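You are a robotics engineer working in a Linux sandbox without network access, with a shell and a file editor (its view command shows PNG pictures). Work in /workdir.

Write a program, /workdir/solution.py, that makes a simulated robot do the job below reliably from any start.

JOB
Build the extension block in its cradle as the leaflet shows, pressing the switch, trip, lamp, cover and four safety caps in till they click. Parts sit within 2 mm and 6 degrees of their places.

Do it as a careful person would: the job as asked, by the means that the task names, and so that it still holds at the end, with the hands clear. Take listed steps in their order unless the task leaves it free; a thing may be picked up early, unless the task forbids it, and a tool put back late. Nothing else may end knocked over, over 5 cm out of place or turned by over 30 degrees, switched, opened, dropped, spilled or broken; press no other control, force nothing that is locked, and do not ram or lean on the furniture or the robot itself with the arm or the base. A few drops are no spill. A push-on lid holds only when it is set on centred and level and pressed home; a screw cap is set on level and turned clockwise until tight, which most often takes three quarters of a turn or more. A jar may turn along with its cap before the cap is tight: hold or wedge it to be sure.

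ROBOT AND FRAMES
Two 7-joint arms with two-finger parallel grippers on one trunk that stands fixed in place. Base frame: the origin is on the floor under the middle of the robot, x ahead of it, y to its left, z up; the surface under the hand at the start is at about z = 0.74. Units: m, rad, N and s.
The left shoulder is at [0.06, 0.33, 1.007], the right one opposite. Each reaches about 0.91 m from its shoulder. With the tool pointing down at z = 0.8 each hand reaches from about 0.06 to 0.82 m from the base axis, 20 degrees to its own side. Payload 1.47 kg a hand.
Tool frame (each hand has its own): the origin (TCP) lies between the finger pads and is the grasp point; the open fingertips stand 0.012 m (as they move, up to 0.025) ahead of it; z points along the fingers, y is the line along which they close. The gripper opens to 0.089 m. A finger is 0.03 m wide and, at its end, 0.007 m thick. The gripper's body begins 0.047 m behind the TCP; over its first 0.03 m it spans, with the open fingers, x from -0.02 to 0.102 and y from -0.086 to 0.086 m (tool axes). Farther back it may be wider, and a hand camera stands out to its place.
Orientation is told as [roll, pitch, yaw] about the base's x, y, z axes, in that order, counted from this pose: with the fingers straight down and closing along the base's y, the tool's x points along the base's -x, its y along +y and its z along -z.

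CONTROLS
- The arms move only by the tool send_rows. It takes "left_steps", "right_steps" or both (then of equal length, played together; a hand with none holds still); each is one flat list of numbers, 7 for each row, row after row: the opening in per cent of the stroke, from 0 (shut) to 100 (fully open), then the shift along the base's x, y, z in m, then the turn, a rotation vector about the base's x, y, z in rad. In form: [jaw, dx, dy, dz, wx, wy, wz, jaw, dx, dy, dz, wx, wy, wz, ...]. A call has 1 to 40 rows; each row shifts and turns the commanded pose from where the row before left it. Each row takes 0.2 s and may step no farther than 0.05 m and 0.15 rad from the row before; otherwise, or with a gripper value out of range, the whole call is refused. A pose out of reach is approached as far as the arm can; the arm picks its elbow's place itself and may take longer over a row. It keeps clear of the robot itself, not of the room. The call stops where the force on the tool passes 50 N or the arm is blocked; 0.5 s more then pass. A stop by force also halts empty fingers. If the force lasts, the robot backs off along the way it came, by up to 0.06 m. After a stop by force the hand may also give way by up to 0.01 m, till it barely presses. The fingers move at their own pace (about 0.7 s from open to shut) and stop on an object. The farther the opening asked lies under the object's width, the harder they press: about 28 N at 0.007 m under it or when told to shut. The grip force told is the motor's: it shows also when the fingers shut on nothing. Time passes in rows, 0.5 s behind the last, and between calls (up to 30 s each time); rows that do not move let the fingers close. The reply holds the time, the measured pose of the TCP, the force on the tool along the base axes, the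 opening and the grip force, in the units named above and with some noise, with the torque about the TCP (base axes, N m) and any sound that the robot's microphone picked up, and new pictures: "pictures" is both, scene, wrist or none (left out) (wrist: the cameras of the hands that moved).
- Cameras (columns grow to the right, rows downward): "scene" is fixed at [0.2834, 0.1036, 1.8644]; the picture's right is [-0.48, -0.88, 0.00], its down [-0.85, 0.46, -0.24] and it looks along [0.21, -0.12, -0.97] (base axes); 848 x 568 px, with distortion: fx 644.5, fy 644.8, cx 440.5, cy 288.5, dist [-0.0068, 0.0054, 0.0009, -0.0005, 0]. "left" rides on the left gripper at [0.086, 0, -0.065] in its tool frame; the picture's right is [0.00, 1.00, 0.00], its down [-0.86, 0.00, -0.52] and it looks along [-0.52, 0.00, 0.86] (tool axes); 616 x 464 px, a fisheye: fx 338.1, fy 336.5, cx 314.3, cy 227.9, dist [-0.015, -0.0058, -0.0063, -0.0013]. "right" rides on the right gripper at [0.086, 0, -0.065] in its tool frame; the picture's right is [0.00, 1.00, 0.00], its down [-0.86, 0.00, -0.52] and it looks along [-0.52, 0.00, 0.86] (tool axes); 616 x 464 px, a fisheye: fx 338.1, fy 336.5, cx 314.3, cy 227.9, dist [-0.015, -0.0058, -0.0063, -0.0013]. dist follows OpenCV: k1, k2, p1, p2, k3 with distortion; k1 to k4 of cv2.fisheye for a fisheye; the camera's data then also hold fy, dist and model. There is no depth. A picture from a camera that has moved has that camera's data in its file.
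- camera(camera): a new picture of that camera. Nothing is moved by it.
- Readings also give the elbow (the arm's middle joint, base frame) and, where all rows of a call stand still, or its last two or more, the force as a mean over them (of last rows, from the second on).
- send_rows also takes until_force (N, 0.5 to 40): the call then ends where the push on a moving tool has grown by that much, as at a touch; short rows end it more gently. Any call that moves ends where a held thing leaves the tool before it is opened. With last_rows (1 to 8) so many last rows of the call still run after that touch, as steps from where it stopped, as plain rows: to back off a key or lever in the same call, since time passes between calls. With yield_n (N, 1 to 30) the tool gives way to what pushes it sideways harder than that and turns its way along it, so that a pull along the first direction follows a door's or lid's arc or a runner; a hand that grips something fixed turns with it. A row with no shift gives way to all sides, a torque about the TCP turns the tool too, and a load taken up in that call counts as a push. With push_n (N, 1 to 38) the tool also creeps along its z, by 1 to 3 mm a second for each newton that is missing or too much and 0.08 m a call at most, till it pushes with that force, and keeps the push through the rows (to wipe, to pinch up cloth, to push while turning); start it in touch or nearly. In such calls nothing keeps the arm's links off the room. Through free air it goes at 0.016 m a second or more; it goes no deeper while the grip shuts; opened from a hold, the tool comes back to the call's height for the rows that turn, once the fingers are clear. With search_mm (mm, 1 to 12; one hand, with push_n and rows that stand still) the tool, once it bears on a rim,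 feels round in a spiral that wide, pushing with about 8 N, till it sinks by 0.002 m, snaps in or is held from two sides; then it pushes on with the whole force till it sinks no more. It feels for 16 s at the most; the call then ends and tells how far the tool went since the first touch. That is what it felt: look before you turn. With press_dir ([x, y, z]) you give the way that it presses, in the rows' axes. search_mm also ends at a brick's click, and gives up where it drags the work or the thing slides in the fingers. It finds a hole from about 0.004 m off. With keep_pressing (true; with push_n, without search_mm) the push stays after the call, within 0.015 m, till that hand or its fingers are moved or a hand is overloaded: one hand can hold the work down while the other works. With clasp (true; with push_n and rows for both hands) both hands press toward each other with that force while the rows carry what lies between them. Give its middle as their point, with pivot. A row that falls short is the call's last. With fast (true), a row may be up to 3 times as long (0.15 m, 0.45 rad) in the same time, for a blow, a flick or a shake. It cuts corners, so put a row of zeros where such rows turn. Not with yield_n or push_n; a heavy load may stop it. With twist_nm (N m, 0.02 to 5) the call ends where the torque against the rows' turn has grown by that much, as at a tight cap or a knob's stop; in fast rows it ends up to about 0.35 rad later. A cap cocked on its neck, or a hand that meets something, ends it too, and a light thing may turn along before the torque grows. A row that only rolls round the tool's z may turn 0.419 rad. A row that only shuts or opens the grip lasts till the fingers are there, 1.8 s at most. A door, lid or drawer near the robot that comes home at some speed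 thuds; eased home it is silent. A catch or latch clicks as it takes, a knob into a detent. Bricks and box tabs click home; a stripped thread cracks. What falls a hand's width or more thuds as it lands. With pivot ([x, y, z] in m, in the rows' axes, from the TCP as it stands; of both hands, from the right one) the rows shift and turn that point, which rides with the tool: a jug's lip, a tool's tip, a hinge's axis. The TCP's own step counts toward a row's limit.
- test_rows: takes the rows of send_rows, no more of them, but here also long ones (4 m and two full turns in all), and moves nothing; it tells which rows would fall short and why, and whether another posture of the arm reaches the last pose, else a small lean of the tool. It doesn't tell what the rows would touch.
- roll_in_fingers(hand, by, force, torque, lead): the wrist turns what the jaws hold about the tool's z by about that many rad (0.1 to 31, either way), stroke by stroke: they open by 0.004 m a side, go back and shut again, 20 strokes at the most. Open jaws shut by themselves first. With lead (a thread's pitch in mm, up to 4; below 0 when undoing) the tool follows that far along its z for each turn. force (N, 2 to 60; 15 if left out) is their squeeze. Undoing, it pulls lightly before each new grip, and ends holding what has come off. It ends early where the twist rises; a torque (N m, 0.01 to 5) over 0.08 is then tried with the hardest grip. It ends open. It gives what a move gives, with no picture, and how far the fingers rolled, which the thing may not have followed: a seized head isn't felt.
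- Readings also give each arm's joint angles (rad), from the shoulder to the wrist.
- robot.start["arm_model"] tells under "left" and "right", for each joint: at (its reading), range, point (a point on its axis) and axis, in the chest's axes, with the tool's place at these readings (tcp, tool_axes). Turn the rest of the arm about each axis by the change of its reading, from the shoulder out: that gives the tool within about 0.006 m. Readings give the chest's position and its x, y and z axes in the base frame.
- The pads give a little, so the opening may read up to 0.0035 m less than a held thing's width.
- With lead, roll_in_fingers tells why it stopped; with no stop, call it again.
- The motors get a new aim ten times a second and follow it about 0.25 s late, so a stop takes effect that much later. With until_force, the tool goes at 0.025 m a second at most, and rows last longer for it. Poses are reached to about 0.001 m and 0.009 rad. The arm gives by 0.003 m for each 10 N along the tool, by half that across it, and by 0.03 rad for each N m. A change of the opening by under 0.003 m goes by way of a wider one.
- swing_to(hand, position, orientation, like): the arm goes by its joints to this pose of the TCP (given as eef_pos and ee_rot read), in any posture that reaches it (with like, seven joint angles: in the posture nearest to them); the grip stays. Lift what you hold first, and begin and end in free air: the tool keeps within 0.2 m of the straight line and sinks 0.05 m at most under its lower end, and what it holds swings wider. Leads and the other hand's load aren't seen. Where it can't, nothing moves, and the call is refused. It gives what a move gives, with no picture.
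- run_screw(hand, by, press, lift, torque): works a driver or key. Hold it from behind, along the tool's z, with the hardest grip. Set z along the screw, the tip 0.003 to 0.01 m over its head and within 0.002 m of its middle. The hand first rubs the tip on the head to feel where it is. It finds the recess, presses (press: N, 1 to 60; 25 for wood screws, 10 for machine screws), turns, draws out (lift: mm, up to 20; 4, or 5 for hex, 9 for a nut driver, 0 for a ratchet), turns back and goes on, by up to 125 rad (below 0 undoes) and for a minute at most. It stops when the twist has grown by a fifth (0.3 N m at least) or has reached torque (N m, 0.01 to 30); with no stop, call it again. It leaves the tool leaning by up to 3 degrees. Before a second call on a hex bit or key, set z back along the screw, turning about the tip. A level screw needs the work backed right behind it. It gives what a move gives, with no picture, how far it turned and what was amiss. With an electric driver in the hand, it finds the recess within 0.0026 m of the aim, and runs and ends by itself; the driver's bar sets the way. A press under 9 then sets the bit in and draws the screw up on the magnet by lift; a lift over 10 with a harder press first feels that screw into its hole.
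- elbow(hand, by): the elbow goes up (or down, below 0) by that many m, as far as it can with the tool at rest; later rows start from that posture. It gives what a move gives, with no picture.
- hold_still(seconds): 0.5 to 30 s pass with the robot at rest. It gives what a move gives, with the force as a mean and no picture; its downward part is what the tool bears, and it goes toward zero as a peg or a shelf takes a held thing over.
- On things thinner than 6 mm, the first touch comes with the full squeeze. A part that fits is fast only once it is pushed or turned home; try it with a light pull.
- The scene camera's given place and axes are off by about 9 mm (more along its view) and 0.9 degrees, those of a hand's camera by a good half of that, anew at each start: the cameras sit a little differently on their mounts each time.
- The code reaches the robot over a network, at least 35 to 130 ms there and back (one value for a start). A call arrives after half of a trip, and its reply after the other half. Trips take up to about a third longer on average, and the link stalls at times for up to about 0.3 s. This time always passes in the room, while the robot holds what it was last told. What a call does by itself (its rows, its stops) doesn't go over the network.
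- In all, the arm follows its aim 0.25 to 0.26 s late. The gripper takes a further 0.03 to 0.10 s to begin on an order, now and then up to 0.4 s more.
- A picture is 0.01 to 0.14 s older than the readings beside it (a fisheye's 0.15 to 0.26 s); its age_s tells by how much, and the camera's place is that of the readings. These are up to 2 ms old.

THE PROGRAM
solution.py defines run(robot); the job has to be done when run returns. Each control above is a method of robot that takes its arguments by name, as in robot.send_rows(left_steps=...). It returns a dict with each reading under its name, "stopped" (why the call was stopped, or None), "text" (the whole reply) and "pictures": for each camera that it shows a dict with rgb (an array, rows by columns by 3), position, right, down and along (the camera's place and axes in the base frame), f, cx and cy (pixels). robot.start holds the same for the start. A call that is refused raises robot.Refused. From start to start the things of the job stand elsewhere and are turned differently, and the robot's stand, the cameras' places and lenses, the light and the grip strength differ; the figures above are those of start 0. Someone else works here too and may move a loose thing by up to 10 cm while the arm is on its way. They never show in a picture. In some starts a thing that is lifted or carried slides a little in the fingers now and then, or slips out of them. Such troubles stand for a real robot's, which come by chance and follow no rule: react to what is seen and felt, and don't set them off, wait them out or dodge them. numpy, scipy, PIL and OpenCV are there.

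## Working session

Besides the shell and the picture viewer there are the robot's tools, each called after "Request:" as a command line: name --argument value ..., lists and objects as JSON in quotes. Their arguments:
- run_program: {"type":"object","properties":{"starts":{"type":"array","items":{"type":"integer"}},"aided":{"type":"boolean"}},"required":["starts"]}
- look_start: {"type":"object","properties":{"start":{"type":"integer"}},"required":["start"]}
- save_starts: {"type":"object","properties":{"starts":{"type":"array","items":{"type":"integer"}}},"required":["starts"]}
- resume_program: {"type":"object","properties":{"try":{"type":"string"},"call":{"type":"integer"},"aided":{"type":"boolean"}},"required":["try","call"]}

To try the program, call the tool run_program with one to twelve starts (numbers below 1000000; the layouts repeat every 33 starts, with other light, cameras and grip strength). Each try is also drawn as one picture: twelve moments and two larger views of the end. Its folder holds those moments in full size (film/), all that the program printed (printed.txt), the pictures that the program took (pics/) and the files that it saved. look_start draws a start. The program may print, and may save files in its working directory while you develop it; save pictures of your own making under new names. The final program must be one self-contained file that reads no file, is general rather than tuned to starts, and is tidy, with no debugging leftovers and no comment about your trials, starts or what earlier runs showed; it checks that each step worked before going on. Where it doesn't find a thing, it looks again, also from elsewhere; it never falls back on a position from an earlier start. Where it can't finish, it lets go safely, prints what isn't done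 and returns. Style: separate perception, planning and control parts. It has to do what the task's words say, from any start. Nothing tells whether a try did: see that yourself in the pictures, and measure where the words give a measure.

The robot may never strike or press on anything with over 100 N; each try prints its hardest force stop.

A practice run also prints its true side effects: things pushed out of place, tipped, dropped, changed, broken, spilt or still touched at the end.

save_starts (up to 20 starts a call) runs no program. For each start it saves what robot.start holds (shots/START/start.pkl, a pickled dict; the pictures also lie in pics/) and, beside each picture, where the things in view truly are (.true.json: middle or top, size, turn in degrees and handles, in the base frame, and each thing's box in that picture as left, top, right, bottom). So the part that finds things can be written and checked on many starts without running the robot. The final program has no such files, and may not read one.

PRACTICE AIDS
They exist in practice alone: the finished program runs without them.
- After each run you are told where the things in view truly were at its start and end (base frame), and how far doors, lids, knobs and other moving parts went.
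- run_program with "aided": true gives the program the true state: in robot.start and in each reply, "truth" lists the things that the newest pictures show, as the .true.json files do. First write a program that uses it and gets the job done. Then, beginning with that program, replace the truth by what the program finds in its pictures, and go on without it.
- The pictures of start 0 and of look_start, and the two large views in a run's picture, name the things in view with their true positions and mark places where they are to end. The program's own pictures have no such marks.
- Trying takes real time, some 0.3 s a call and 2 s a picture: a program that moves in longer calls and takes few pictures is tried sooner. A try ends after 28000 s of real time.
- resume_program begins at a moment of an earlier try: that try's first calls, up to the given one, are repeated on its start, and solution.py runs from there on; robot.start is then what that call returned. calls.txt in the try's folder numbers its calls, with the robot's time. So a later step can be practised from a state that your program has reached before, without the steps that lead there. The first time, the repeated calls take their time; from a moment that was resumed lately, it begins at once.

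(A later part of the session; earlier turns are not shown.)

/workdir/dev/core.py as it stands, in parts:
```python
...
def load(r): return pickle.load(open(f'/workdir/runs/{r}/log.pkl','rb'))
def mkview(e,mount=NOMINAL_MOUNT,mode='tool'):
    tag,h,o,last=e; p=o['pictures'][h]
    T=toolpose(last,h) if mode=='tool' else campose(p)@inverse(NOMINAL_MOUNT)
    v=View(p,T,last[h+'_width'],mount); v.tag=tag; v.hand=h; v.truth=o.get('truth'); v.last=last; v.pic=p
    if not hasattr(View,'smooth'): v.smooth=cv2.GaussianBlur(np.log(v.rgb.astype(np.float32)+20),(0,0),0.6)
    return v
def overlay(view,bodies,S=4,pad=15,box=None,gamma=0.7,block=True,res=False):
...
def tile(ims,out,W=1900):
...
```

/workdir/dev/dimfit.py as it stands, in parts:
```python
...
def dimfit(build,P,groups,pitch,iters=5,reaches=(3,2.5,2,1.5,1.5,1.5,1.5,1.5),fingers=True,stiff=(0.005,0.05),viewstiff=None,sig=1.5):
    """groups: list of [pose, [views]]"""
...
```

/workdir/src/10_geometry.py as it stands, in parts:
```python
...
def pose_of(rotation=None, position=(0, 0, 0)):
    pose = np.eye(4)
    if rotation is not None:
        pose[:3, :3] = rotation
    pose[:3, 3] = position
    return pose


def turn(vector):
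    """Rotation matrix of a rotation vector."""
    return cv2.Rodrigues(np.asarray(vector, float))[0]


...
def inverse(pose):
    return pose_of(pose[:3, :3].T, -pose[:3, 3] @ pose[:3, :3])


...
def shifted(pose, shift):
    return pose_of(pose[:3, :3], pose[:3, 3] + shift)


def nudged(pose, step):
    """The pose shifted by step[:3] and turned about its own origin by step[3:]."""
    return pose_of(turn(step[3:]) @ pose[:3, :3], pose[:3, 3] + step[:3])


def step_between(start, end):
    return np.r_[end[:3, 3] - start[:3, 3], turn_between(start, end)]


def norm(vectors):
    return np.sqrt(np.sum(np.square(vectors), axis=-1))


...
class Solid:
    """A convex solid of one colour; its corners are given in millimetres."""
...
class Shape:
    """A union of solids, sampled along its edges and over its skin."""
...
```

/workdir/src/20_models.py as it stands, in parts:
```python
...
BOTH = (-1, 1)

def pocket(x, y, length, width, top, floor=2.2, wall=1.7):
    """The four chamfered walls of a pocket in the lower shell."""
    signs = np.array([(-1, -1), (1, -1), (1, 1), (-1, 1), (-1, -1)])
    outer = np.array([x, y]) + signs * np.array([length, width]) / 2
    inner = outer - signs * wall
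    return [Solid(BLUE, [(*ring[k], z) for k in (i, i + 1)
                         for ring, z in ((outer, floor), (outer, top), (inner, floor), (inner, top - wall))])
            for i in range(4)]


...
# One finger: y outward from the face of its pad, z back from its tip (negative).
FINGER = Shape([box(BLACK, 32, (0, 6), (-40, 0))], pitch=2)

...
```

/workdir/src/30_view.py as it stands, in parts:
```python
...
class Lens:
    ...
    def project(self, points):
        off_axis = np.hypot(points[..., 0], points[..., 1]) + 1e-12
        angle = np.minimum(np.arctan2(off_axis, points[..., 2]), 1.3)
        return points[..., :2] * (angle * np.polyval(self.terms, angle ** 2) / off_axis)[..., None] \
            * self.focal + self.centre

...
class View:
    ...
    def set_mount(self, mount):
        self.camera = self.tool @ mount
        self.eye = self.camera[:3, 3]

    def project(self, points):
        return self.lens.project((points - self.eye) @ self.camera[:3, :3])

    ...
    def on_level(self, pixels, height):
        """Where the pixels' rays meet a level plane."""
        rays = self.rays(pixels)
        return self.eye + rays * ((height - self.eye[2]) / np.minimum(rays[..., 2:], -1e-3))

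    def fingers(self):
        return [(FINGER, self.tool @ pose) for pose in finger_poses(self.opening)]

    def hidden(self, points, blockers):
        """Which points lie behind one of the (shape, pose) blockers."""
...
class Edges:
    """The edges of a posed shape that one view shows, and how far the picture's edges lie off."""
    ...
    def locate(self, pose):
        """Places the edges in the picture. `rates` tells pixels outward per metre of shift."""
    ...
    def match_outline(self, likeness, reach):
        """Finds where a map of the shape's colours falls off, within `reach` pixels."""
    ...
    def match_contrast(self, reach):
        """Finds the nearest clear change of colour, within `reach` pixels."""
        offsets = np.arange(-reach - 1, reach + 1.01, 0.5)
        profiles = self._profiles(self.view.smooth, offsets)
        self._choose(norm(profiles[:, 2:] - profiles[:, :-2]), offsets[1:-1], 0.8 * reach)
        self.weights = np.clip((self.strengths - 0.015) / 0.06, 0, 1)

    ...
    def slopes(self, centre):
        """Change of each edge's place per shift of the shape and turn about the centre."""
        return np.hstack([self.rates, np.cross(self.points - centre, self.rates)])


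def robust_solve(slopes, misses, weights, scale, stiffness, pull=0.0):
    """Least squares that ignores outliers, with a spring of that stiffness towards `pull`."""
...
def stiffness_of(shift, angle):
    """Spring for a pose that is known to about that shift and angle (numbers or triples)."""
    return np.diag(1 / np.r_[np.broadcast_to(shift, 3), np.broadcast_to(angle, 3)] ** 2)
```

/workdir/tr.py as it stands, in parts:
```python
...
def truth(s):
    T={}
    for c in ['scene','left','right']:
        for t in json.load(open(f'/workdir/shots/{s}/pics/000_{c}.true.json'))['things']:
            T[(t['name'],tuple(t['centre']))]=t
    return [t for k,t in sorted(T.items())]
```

View /workdir/v/a.png

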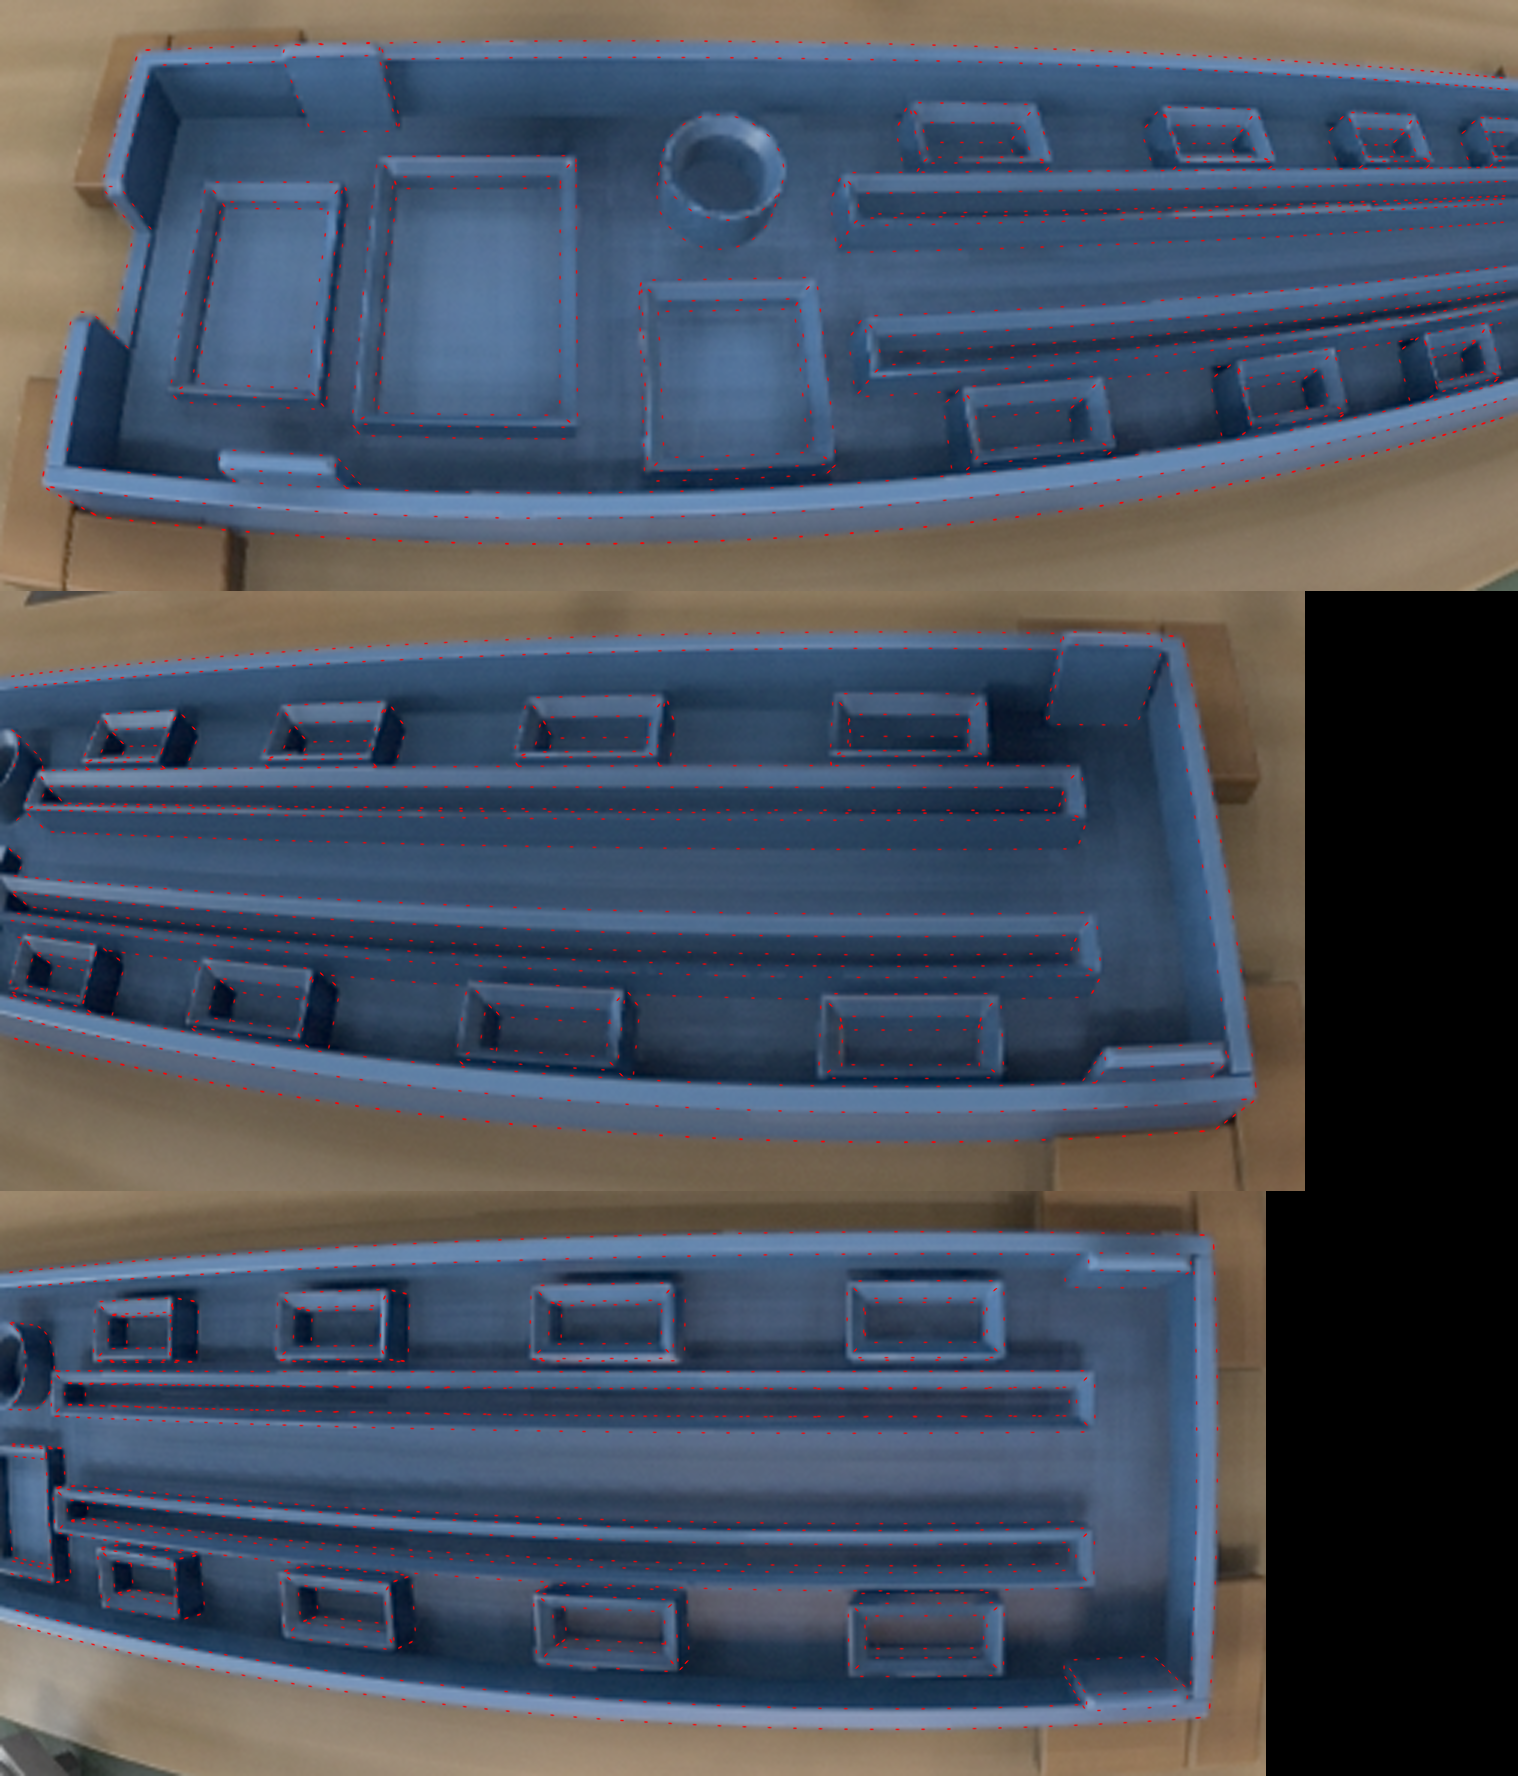

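```bash
cd /workdir; python3 - <<'E'
s=open('src/20_models.py').read()
a=s.index('def pocket'); b=s.index('RAIL = ')
s=s[:a]+'''def pocket(x, y, length, width, top, wall=1.9):
    """The four chamfered walls of a pocket in the lower shell."""
    signs = np.array([(-1, -1), (1, -1), (1, 1), (-1, 1), (-1, -1)])
    outer = np.array([x, y]) + signs * np.array([length, width]) / 2
    inner = outer - signs * wall
    return [Solid(BLUE, [(*ring[k], z) for k in (i, i + 1)
                         for ring, z in ((outer, FLOOR), (outer, top), (inner, FLOOR), (inner, top - 1.75))])
            for i in range(4)]


FLOOR = 2.5
OUTLETS = (-22, 18, 58, 98)
SHELL = Shape(
    [box(BLUE, 264, 58, (0, FLOOR)), box(BLUE, (129.5, 132), 58, (0, 15)), box(BLUE, (-132, -129.5), 58, (0, 3.8))]
    + [box(BLUE, 264, sorted((26.5 * s, 29 * s)), (0, 15)) for s in BOTH]
    + [box(BLUE, (-132, -129.5), sorted((8.3 * s, 29 * s)), (0, 15)) for s in BOTH]
    + [box(BLUE, (x - 6, x + 6), sorted((24.1 * s, 26.1 * s)), (FLOOR, 19)) for s in BOTH for x in (-104, 122)]
    + pocket(-112.9, 0, 18.4, 28.6, 6) + pocket(-87, 0, 24.6, 34.6, 7.2) + pocket(-57, -11, 20.6, 22.6, 7.2)
    + [rod(BLUE, [(FLOOR, 14.9), (10.1, 14.9)], at=(-57, 14))]
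    + [wall for s in BOTH for wall in pocket(38, 9.5 * s, 160.5, 7.35, 9.7)]
    + [wall for s in BOTH for x in OUTLETS for wall in pocket(x, 19.5 * s, 18.8, 9.25, 9.1)], pitch=5)

'''+s[b:]
open('src/20_models.py','w').write(s)
E
cat > dev/cal0.py <<'E'
def blue(v):
    im=v.rgb.astype(np.float32)+5
    return np.clip((np.log(im[...,2]/im[...,0])-0.2)/0.25,0,1)*np.clip((np.log(im[...,2]/im[...,1])-0.03)/0.12,0,1)
def cal0(V,M=NOMINAL_MOUNT,vs=(0.0003,0.002),B=None,fing=None,zs=0.0001):
    for v in V: v.set_mount(M); v.blue=blue(v)
    if B is None:
        v=V[0]; n,l,st,c=cv2.connectedComponentsWithStats((v.blue>0.5).astype(np.uint8)); k=1+np.argmax(st[1:,4]); r,u=np.where(l==k)
        P=v.on_level(np.stack([u,r],-1).astype(float),0.757); c=(np.percentile(P,1,0)+np.percentile(P,99,0))/2
        B=pose_of(turn([0,0,-np.pi/2]),[c[0],c[1],0.749])
    B0=B.copy(); off=np.zeros((len(V),6)); n=12+6*len(V)
    for it,R in enumerate((30,20,12,8,4,2.5,2,1.5,1.5)):
        J=[];r=[];w=[]
        for i,v in enumerate(V):
            v.set_mount(M); T=np.kron(np.eye(2),v.tool[:3,:3])
            if fing is not None and R<3:
                for _,po in v.fingers():
                    e=Edges(v,fing,po); e.locate(po); e.match_contrast(R)
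                    j=np.zeros((len(e.index),n)); j[:,:6]=-e.slopes(v.eye)@T; J.append(j);r.append(e.misses);w.append(e.weights)
            v.camera=nudged(v.camera,off[i]); v.eye=v.camera[:3,3]
            e=Edges(v,SHELL,B,v.fingers(),R>3); e.locate(B)
            e.match_outline(v.blue,R) if R>3 else e.match_contrast(R)
            j=np.zeros((len(e.index),n)); s=-e.slopes(v.eye); j[:,:6]=s@T; j[:,6:12]=e.slopes(B[:3,3]); j[:,12+6*i:18+6*i]=s
            J.append(j);r.append(e.misses);w.append(e.weights)
        J=np.vstack(J);r=np.concatenate(r);w=np.concatenate(w)
        K=np.diag(np.r_[np.diag(stiffness_of(0.01,0.015)),np.diag(stiffness_of((0.05,0.05,zs),(1e-4,1e-4,0.1))),np.tile(np.diag(stiffness_of(*vs)),len(V))])
        x=robust_solve(J,r,w*0.1,max(0.5,R/4),K,np.r_[step_between(M,NOMINAL_MOUNT),step_between(B,B0),-off.ravel()])
        M=nudged(M,x[:6]); B=nudged(B,x[6:12]); off+=x[12:].reshape(-1,6)
    res=r-J@x
    for v in V: v.set_mount(M)
    return M,B,off,np.mean(abs(res[w>0.5])<0.7)
E
cat > dev/t3.py <<'E'
exec(open('dev/core.py').read()); exec(open('dev/cal0.py').read())
C={}
for r in ('003_start0','005_start10','005_start1','005_start4','005_start21'):
    L=load(r)
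    for h in ('left','right'):
      for mode in ('cam','tool'):
        V=[mkview(e,mode=mode) for e in L if e[1]==h and e[0] in('cal','base')]
        if not V: continue
        if r[:3]=='003': V=V[:10]
        M,B,off,inl=cal0(V); C[r,h]=(M,B)
        print(r,h,mode,step_between(NOMINAL_MOUNT,M)*1000,B[:3,3]*1000,round(np.arctan2(B[1,0],B[0,0])+np.pi/2,4),off.std(0)*1000,inl.round(2))
pickle.dump(C,open('dev/cal.pkl','wb'))
E
python3 dev/t3.py
```

```text
003_start0 right cam [-6.395 -0.611 13.178  0.39  -5.043  2.208] [522.668 -73.656 748.985] 0.0028 [0.11  0.205 0.293 1.004 1.003 1.032] 0.82
003_start0 right tool [-6.709 -0.14  13.688  0.587 -4.705  4.353] [522.964 -74.74  749.018] 0.0003 [0.084 0.166 0.105 0.655 0.439 0.607] 0.82
005_start10 left cam [-3.118  2.554  4.047  6.576  3.686 -7.693] [ 523.101 -124.901  748.996] 0.0057 [0.161 0.099 0.135 0.457 1.74  0.949] 0.78
005_start10 left tool [-3.115  2.416  3.337  6.656  4.274 -8.897] [ 523.438 -125.123  748.995] 0.0066 [0.16  0.12  0.146 0.654 1.753 1.021] 0.78
005_start10 right cam [-0.312  0.711 -2.448  1.198 -9.981  3.739] [ 522.237 -126.031  749.003] -0.0033 [0.157 0.154 0.128 0.403 0.196 0.278] 0.83
005_start10 right tool [ -0.14    1.1    -1.975   1.696 -11.028   3.316] [ 523.085 -124.765  749.006] -0.0032 [0.163 0.146 0.133 0.293 0.38  0.354] 0.83
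005_start1 left cam [-1.733 -1.114  1.987  4.338 -3.995  3.057] [572.695 -74.093 749.011] -0.0012 [0.186 0.073 0.27  0.465 1.807 0.677] 0.78
005_start1 left tool [-1.618 -1.08   1.344  3.31  -3.968  5.705] [572.578 -74.648 749.005] -0.0037 [0.141 0.077 0.258 0.458 1.803 0.828] 0.78
005_start1 right cam [-1.995  5.659  5.763 -0.76  -6.796 11.947] [571.931 -74.322 749.003] -0.0049 [0.087 0.112 0.142 0.745 0.984 0.872] 0.81
005_start1 right tool [-1.968  5.366  6.209 -0.866 -7.277 11.638] [573.276 -74.779 749.007] -0.0039 [0.102 0.122 0.146 0.816 0.879 1.199] 0.8
005_start4 left cam [ -0.237   5.212   0.446   3.749  -8.023 -11.395] [524.507  25.603 749.008] 0.0103 [0.115 0.201 0.271 1.203 1.117 1.31 ] 0.78
005_start4 left tool [  0.023   6.031  -0.319   4.149  -8.262 -10.307] [524.191  26.705 749.008] 0.0094 [0.126 0.211 0.269 1.412 1.037 1.131] 0.78
005_start4 right cam [ 6.415  6.492 -0.34   1.039 -4.039 -7.063] [524.398  25.737 749.003] -0.0031 [0.044 0.074 0.124 0.615 0.419 0.809] 0.78
005_start4 right tool [ 6.691  6.438  0.341  1.583 -5.283 -9.128] [522.925  25.506 749.004] -0.0011 [0.069 0.08  0.126 0.712 0.71  1.068] 0.79
005_start21 left cam [ -8.007   0.551   5.044  -3.56   -9.361 -10.464] [523.525 -74.264 749.006] 0.0116 [0.05  0.095 0.134 0.411 0.56  0.568] 0.78
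005_start21 left tool [ -7.915   0.49    4.312  -3.913  -9.884 -10.809] [523.617 -74.855 749.001] 0.0117 [0.056 0.071 0.089 0.39  0.474 0.724] 0.78
005_start21 right cam [ -7.076   0.151  14.238 -11.929 -10.38   -8.706] [521.423 -74.713 749.013] 0.0037 [0.123 0.073 0.067 0.475 0.801 0.57 ] 0.78
005_start21 right tool [ -7.045   0.176  14.546 -12.048 -10.704  -7.444] [522.715 -74.7   749.013] 0.0025 [0.112 0.056 0.067 0.4   0.597 0.815] 0.78
```

```bash
cd /workdir; cat > dev/t4.py <<'E'
exec(open('dev/core.py').read()); exec(open('dev/cal0.py').read()); exec(open('dev/dimfit.py').read())
C=pickle.load(open('dev/cal.pkl','rb'))
def build(bw,b0,b1,bz,bl,pw,p0,pz,pl):
    return [box(BLACK,bw,(b0,b1),(bl,bz)),box(BLACK,pw,(p0,b0),(pl,pz))]
P=dict(bw=30,b0=2,b1=7,bz=-1,bl=-40,pw=29,p0=0.3,pz=-2,pl=-38)
sets={}
for (r,h) in C:
    L=load(r); V=[mkview(e,C[r,h][0]) for e in L if e[1]==h and e[0] in('cal','base')]
    if r[:3]=='003': V=V[:10]
    sets[r,h]=V
for rep in range(3):
    G=[[po,[v]] for k,V in sets.items() for v in V[:5] for _,po in v.fingers() if v.opening>0.03]
    P,sh=dimfit(build,P,G,1.5,iters=6,reaches=(4,3,3,2,2,1.5) if rep==0 else (2,)*6,fingers=False,stiff=(1e-6,1e-6))
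    for k,V in sets.items():
        M,B,off,inl=cal0(V,C[k][0],B=C[k][1],fing=sh); C[k]=(M,B)
        if rep==2: print(k,step_between(NOMINAL_MOUNT,M)*1000,B[:3,3]*1000,round(np.arctan2(B[1,0],B[0,0])+np.pi/2,4),off.std(0)*1000,inl.round(2))
pickle.dump(C,open('dev/cal.pkl','wb'))
V=sets['005_start10','right']+sets['005_start1','left']
tile([overlay(v,[(sh,po) for _,po in v.fingers()],3,gamma=0.45,block=False,pad=25) for v in (V[0],V[1],V[2],V[3],V[9],V[7])],'v/a.png')
print([v.opening for v in V])
E
python3 dev/t4.py
```

```text
rms 0.591 inl 0.57 bw=29.49, b0=2.50, b1=8.06, bz=-0.49, bl=-39.68, pw=29.38, p0=0.26, pz=-0.54, pl=-37.76
rms 0.481 inl 0.62 bw=29.71, b0=2.38, b1=7.93, bz=-0.43, bl=-39.89, pw=29.45, p0=0.26, pz=-0.35, pl=-37.84
rms 0.46 inl 0.62 bw=29.68, b0=2.35, b1=7.91, bz=-0.43, bl=-39.95, pw=29.43, p0=0.25, pz=-0.35, pl=-37.86
('003_start0', 'right') [-5.96   0.465 13.271  1.144 -6.186  3.686] [522.444 -74.316 749.49 ] 0.0008 [0.096 0.232 0.13  0.682 0.549 0.707] 0.81
('005_start10', 'left') [ -2.923   0.912   2.882   4.413   3.8   -17.155] [ 523.918 -125.265  749.109] 0.0141 [0.211 0.176 0.086 0.856 1.641 0.62 ] 0.72
('005_start10', 'right') [ -0.679   0.965  -1.94    1.69  -10.69    4.973] [ 523.555 -125.167  748.992] -0.0048 [0.178 0.158 0.132 0.367 0.447 0.254] 0.78
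('005_start1', 'left') [-1.691 -1.708  1.625  2.41  -3.208  2.062] [572.778 -74.718 748.868] -0.0004 [0.167 0.059 0.228 0.651 1.988 0.732] 0.76
('005_start1', 'right') [-1.395  4.542  6.177 -2.321 -8.952  7.258] [572.876 -74.659 749.128] 0.0 [0.076 0.166 0.152 0.869 0.879 1.09 ] 0.78
('005_start4', 'left') [ 1.075  4.827 -0.378  3.706 -7.658 -6.011] [523.107  25.157 748.991] 0.005 [0.14  0.205 0.301 1.475 0.957 0.997] 0.75
('005_start4', 'right') [ 6.962  6.471  0.116  1.62  -6.415 -6.443] [522.894  25.485 749.159] -0.0036 [0.073 0.102 0.133 0.997 0.889 0.835] 0.73
('005_start21', 'left') [-7.864  1.317  4.289 -4.779 -9.993 -2.024] [523.205 -74.881 749.02 ] 0.0028 [0.052 0.063 0.085 0.866 0.565 0.831] 0.76
('005_start21', 'right') [ -6.787  -0.107  14.332 -12.523 -11.314  -8.129] [522.552 -74.669 749.165] 0.0031 [0.075 0.086 0.065 0.427 0.445 0.684] 0.72
[0.0885, 0.0448, 0.0177, 0.0002, 0.0671, 0.0887, 0.0443, 0.0172, 0.0, 0.0659]
```

View /workdir/v/a.png

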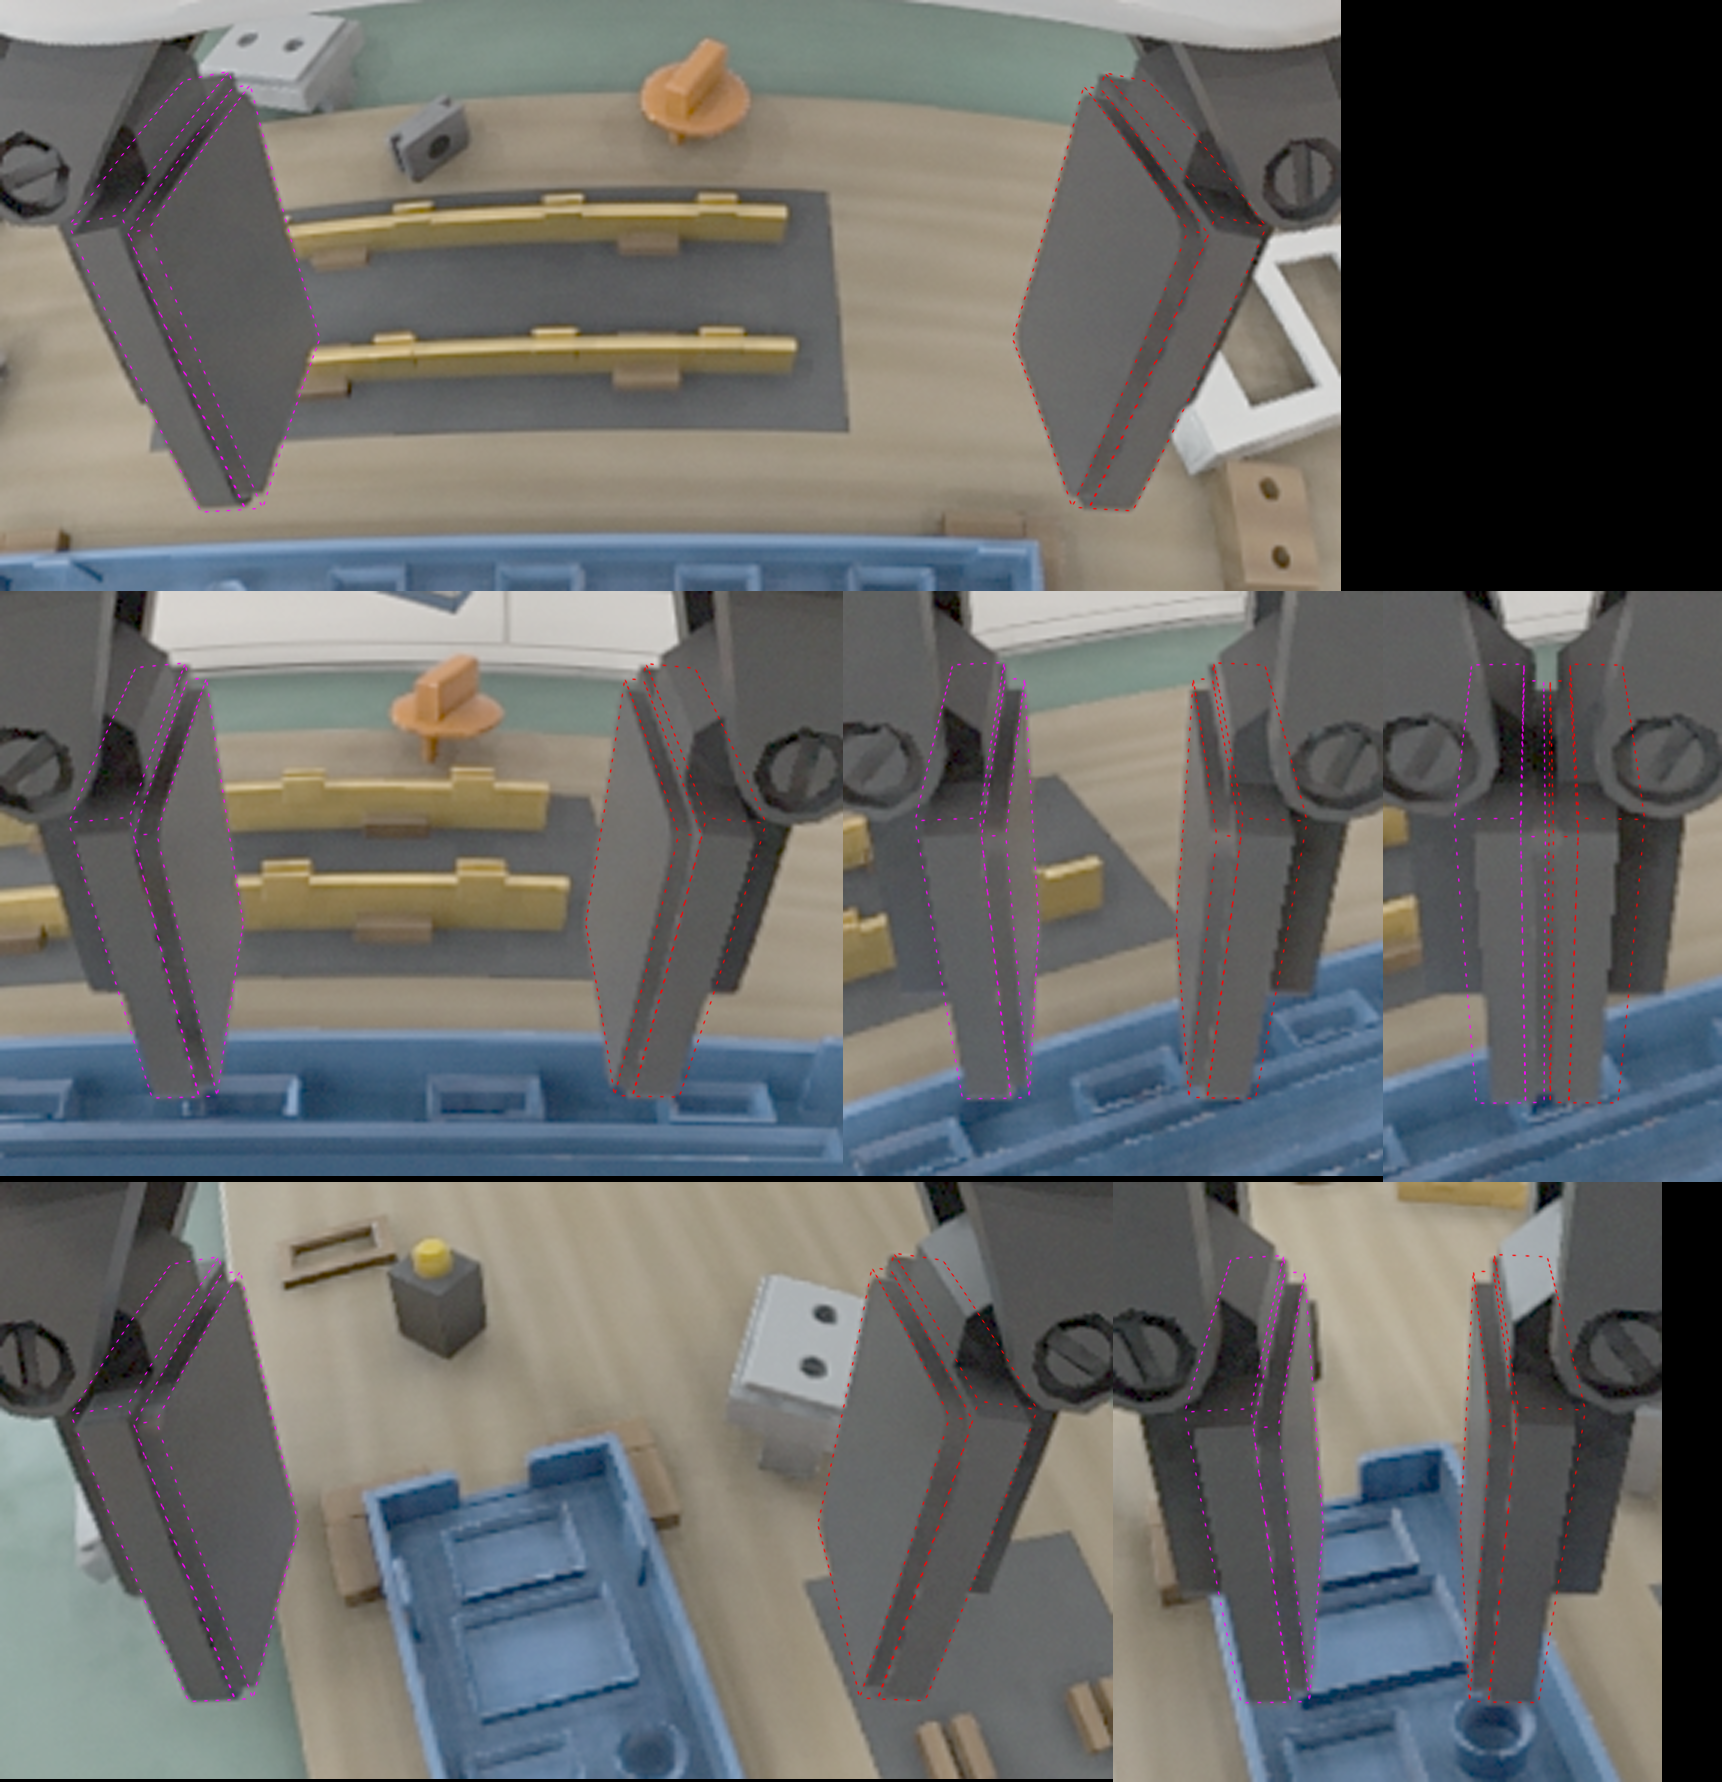

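```bash
cd /workdir; cat > dev/t5.py <<'E'
exec(open('dev/core.py').read()); exec(open('dev/cal0.py').read()); exec(open('dev/dimfit.py').read())
C=pickle.load(open('dev/cal.pkl','rb'))
def build(bw,b0,b1,bz,bl,pw,p0,pz,pl,rw,r1,rz):
    return [box(BLACK,bw,(b0,b1),(bl,bz)),box(BLACK,pw,(p0,b0),(pl,pz)),box(BLACK,rw,(b1,r1),(-34,rz))]
P=dict(bw=30,b0=2.2,b1=7.6,bz=-0.3,bl=-40,pw=29,p0=0.2,pz=-0.5,pl=-38,rw=16,r1=13.5,rz=-9)
sets={}
for (r,h) in C:
    if r[:3]=='003': continue
    L=load(r); sets[r,h]=[mkview(e,C[r,h][0]) for e in L if e[1]==h and e[0] in('cal','base')]
G=[[shifted(po,-po[:3,1]*(1-v.opening/0.089)*0.001),[v],po,k] for k,V in sets.items() for v in V[:5] for _,po in v.fingers()]
for g in G: g[0]=np.array(g[0])
P,sh=dimfit(build,P,G,1.5,iters=8,reaches=(4,3,3,2,2,1.5,1.5,1.5),fingers=False,stiff=(np.array([1e-5,1e-5,1e-5]),1e-6))
D={}
for g in G:
    v=g[1][0]; po=g[0]
    for R in (4,3,2,1.5):
        e=Edges(v,sh,po); e.locate(po); e.match_contrast(R); T=np.kron(np.eye(2),po[:3,:3])
        po=nudged(po,T@robust_solve(e.slopes(po[:3,3])@T,e.misses,e.weights,0.6,stiffness_of((1e-6,1e-3,1e-3),(0.01,1e-6,1e-6))))
    g[0]=po
    D.setdefault(round(v.opening*45),[]).append(np.r_[v.opening,step_between(np.eye(4),inverse(g[2])@po)[[1,2,3]]]*1000)
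for k in sorted(D): print(np.median(D[k],0),np.std(D[k],0))
tile([overlay(G[i][1][0],[(sh,G[i][0]),(sh,G[i+1][0])],3,gamma=0.45,block=False,pad=25) for i in (12,14,16,18)],'v/a.png')
E
python3 dev/t5.py
```

```text
rms 0.462 inl 0.65 bw=31.43, b0=2.57, b1=7.65, bz=-1.42, bl=-39.04, pw=29.20, p0=0.54, pz=-0.22, pl=-37.88, rw=16.67, r1=14.06, rz=-9.26
[ 0.05  -1.529 -0.047  0.301] [0.112 0.427 0.195 2.718]
[18.    -0.458  0.102 -0.677] [0.406 0.374 0.19  2.461]
[44.55  -0.372  0.095  1.555] [0.25  0.451 0.177 3.504]
[66.3   -0.275  0.033  0.106] [0.602 0.359 0.229 2.698]
[88.8   -0.181 -0.048  0.601] [0.141 0.313 0.145 2.231]
```

View /workdir/v/a.png

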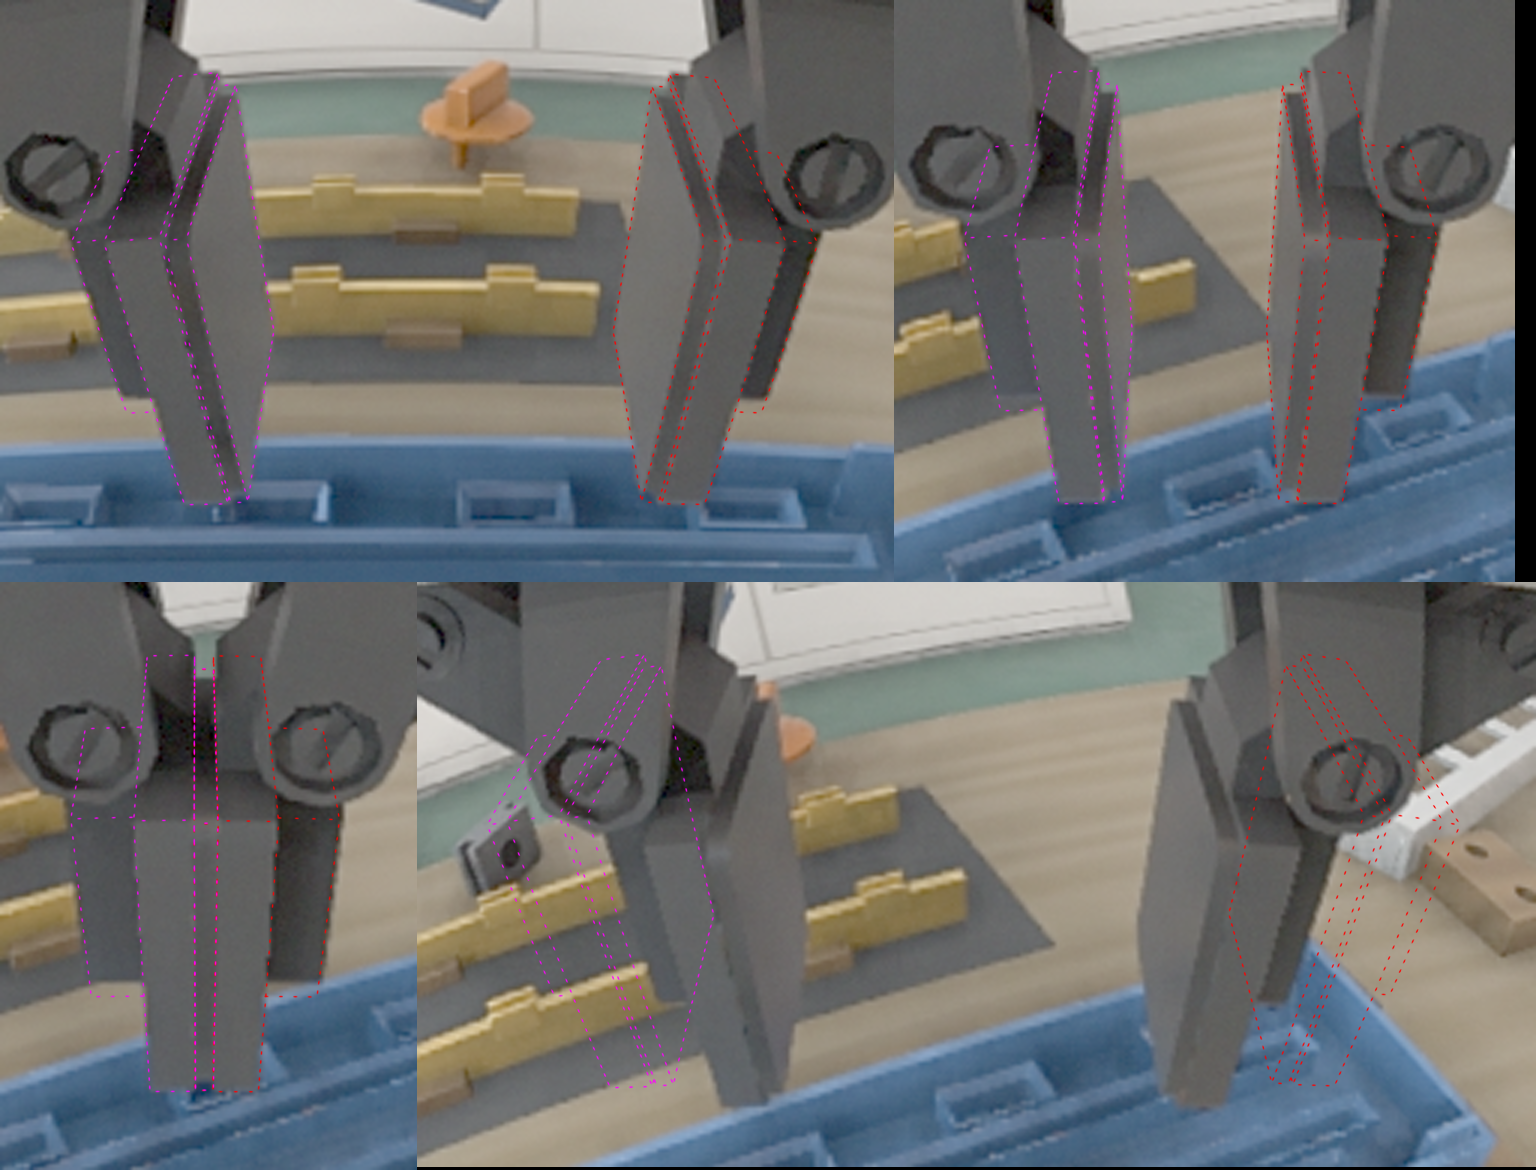

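```bash
cd /workdir; python3 - <<'E'
s=open('src/20_models.py').read()
s=s.replace("FINGER = Shape([box(BLACK, 32, (0, 6), (-40, 0))], pitch=2)","""FINGER = Shape([box(BLACK, 29.2, (0.2, 2.3), (-37.9, -0.2)), box(BLACK, 31.4, (2.3, 7.35), (-39, -1.3)),
                box(BLACK, 16.5, (7.35, 13.8), (-36, -10.3))], pitch=2)""")
open('src/20_models.py','w').write(s)
E
cat > dev/t6.py <<'E'
exec(open('dev/core.py').read()); exec(open('dev/cal0.py').read()); exec(open('dev/dimfit.py').read())
C=pickle.load(open('dev/cal.pkl','rb'))
for (r,h) in list(C):
    L=load(r); V=[mkview(e) for e in L if e[1]==h and e[0] in('cal','base')]
    V=V[:10] if r[:3]=='003' else V[:3]+[mkview(e) for e in L if e[1]==h and e[0]=='survey'][:1]
    M,B,off,inl=cal0(V,C[r,h][0],B=C[r,h][1],fing=FINGER); C[r,h]=(M,B)
    print(r,h,step_between(NOMINAL_MOUNT,M)*1000,B[:3,3]*1000,round(np.arctan2(B[1,0],B[0,0])+np.pi/2,4),off.std(0)*1000,inl.round(2))
C['004_start0','right']=C['003_start0','right']
M=NOMINAL_MOUNT@pose_of(turn([-0.0038,0.0136,0.0073]),[-0.0028,0.0021,0.0028])
V=[mkview(e) for e in load('004_start0') if e[1]=='left']
for R in (4,3,2,2,1.5):
    J=[];r=[];w=[]
    for v in V:
        v.set_mount(M)
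        for _,po in v.fingers():
            e=Edges(v,FINGER,po); e.locate(po); e.match_contrast(R); J.append(-e.slopes(v.eye)@np.kron(np.eye(2),v.tool[:3,:3])); r.append(e.misses); w.append(e.weights)
    M=nudged(M,robust_solve(np.vstack(J),np.concatenate(r),np.concatenate(w)*0.02,0.6,stiffness_of(0.0005,0.002)))
print(step_between(NOMINAL_MOUNT,M)*1000)
C['004_start0','left']=(M,C['003_start0','right'][1])
pickle.dump(C,open('dev/cal2.pkl','wb'))
E
python3 dev/t6.py
cat > dev/t7.py <<'E'
exec(open('dev/core.py').read()); exec(open('dev/dimfit.py').read()); from tr import truth
C=pickle.load(open('dev/cal2.pkl','rb'))
VV={r:[mkview(e,C[r,e[1]][0]) for e in load(r) if e[0] not in ('grip','leaf')] for r in set(k[0] for k in C)}
def groups(name,maxd=0.2):
    G=[]
    for r,V in sorted(VV.items()):
        for t in truth(int(r.split('start')[1])):
            if name not in t['name'] or t['tilt']!=0: continue
            po=pose_of(turn([0,0,np.radians(t['yaw'])]),[*t['centre'][:2],t['foot_top_z'][0]])
            c=np.array(t['centre'])
            W=[v for v in V if norm(v.eye-c)<maxd and norm(v.project(c)-v.lens.centre)<190 and not v.hidden(c[None],v.fingers())[0] and v.opening>0.08]
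            if len(W)>=2: G.append([po,W[:7]])
    return G
B={}
B['terminal']=(lambda a,b,h,sd,sx,sy,sh,hd,hy,hz:[box(WHITE,a,b,(0,h))]+[rod(BRASS,[(h,sd),(h+sh,sd)],at=(sx*i,sy*j),sides=12) for i in BOTH for j in BOTH]+[rod(HOLE,[(-a/2-.1,hd),(a/2+.1,hd)],at=(hy*s,hz),sides=12,axis='x') for s in BOTH],dict(a=14,b=24,h=14,sd=4.8,sx=3.5,sy=5.5,sh=0.7,hd=4,hy=5.5,hz=6))
B['entry']=(lambda a,b,h,c,w,hd,hz:[box(SLATE,c,w,(0,h))]+[box(SLATE,sorted((c/2*s,a/2*s)),b,(0,h)) for s in BOTH]+[rod(HOLE,[(-a/2-.1,hd),(a/2+.1,hd)],at=(0,hz),sides=12,axis='x')],dict(a=8.6,b=22,h=18,c=4,w=15.6,hd=7.4,hz=9))
B['switch']=(lambda a,b,h,c,d,h2,h3,t:[box(BLACK,a,b,(0,h)),box(RED,c,d,(h,h2)),box(RED,c,d,(h2,h3),(t,t))],dict(a=20,b=30,h=26,c=17,d=27,h2=31,h3=33,t=1.5))
B['trip']=(lambda a,b,h,d,h2,h3,d2:[box(BLACK,a,b,(0,h)),rod(YELLOW,[(h,d),(h2,d),(h3,d2)],sides=16)],dict(a=16,b=18,h=25,d=8.5,h2=31.5,h3=33,d2=6))
B['lamp']=(lambda d,h,d1,h2,h3,d2:[rod(GREEN,[(0,d),(h,d)],sides=16),rod(GREEN,[(h,d1),(h2,d1),(h3,d2)],sides=16)],dict(d=10,h=25,d1=8.4,h2=29.5,h3=32,d2=4.5))
B['insert']=(lambda a,b,z0,z1,c,d,z2,lw,l0,l1,hd,hy:[box(GREY,a,b,(z0,z1)),box(GREY,c,d,(z1,z2))]+[box(GREY,lw,sorted((l0*s,l1*s)),(0,z0)) for s in BOTH]+[rod(HOLE,[(z0-.1,hd),(z2+.1,hd)],at=(0,hy*s),sides=12) for s in BOTH],dict(a=34,b=45,z0=15,z1=25,c=30,d=41,z2=29,lw=14,l0=17,l1=22,hd=6.4,hy=9.5))
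B['cap']=(lambda d,z0,z1,a,b,z2,pd,py:[rod(ORANGE,[(z0,d),(z1,d)],sides=28),box(ORANGE,a,b,(z1,z2))]+[rod(ORANGE,[(0,2),(2,pd),(z0,pd)],at=(0,py*s),sides=12) for s in BOTH],dict(d=29,z0=12,z1=14,a=6,b=24,z2=26,pd=4,py=9.5))
B['rail']=(lambda l,t,h,cl,c0,c1,z0,z1,p:[box(BRASS,l,t,(0,h))]+[box(BRASS,(x*p-cl/2,x*p+cl/2),sorted((c0*s,c1*s)),(z0,z1)) for x in (-1.5,-.5,.5,1.5) for s in BOTH],dict(l=156,t=3,h=12,cl=10,c0=1.4,c1=2.9,z0=10,z1=15,p=40))
def cov(L,W,h,t,s0,s1,sw,ox,ow,oy,hx,d1,d2):
    bars=[(-L/2,s0),(s1,ox-ow)]+[(ox+40*i+ow,ox+40*i+40-ow) for i in range(3)]+[(ox+120+ow,L/2)]
    return ([box(WHITE, x, W, (h-t,h)) for x in bars]+[box(WHITE,L,sorted((oy*s,W/2*s)),(h-t,h)) for s in BOTH]+[box(WHITE,(s0,s1),sorted((sw*s,W/2*s)),(h-t,h)) for s in BOTH]
      +[box(WHITE,L,sorted(((W/2-2.5)*s,W/2*s)),(0,h)) for s in BOTH]+[box(WHITE,sorted(((L/2-2.5)*s,L/2*s)),W,(0,h)) for s in BOTH]+[rod(HOLE,[(h-t-.1,d),(h+.1,d)],at=(hx,y),sides=12) for y,d in ((14,d1),(-11,d2))])
B['cover']=(cov,dict(L=264,W=58,h=16,t=2.5,s0=-96,s1=-78,sw=14,ox=-22,ow=15.5,oy=21,hx=-57,d1=9,d2=9.5))
ims=[]
for k in sys.argv[1:] or B:
    G=groups(k,{'cover':0.27,'rail':0.2,'lamp':0.22}.get(k,0.19))[:8]; print(k,[len(g[1]) for g in G])
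    P,sh=dimfit(B[k][0],B[k][1],G,1.5 if k not in('cover','rail') else 3,iters=8,reaches=(4,3,3,2,2,1.5,1.5,1.5),stiff=((0.002,0.002,0.0001),(1e-3,1e-3,0.03)),viewstiff=(0.0001,0.001),sig=0.8)
    for g in G[:2]:
        for v in g[1][1:3 if k not in('cover','rail') else 2]: ims.append(overlay(v,[(sh,g[0])],4 if k not in('cover','rail') else 2,pad=5))
tile(ims,'v/a.png')
E
PYTHONPATH=. python3 dev/t7.py
```

```text
003_start0 right [-5.946  0.102 13.196 -1.632 -5.826  7.19 ] [522.531 -74.569 749.588] -0.0028 [0.109 0.218 0.137 0.885 0.71  0.709] 0.78
005_start10 left [ -5.953   0.789   2.552   7.088  11.128 -10.082] [ 525.515 -126.339  749.145] 0.009 [0.096 0.156 0.065 1.321 0.998 0.423] 0.69
005_start10 right [ -0.789   0.432  -1.883   1.664 -10.259   0.861] [ 523.548 -125.468  748.954] -0.0008 [0.138 0.159 0.1   0.453 0.55  0.239] 0.78
005_start1 left [ 3.119  1.212  0.835 -0.512 -2.257 -0.72 ] [568.085 -71.027 748.897] 0.0013 [0.091 0.065 0.049 1.116 1.027 0.245] 0.75
005_start1 right [-1.742  4.581  6.155 -2.352 -7.27   7.91 ] [572.907 -74.942 749.141] -0.0012 [0.061 0.113 0.18  0.654 0.948 0.187] 0.8
005_start4 left [ 0.421  4.583 -0.703  4.056 -8.93  -5.023] [523.923  25.061 749.02 ] 0.0037 [0.122 0.238 0.261 1.797 0.871 1.143] 0.71
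005_start4 right [ 6.605  6.165  0.196  0.876 -4.724 -8.712] [522.839  25.293 749.173] -0.0018 [0.12  0.113 0.111 1.263 0.928 0.211] 0.77
005_start21 left [-9.546  0.193  3.426 -5.952 -6.778 -2.297] [524.482 -74.835 749.079] 0.0037 [0.069 0.231 0.111 1.16  0.639 0.747] 0.74
005_start21 right [ -6.658   0.005  13.937  -9.297 -11.073 -10.695] [522.237 -74.855 749.23 ] 0.0071 [0.082 0.083 0.034 1.014 0.521 1.005] 0.71
[ -3.298  -2.922   1.287 -15.821  -3.148  -0.581]Traceback (most recent call last):
  File "/workdir/dev/t7.py", line 1, in <module>
    exec(open('dev/core.py').read()); exec(open('dev/dimfit.py').read()); from tr import truth
    ~~~~^^^^^^^^^^^^^^^^^^^^^^^^^^^^
  File "<string>", line 3, in <module>
  File "/workdir/src/10_geometry.py", line 3, in <module>
    import cv2
ModuleNotFoundError: No module named 'cv2'
```

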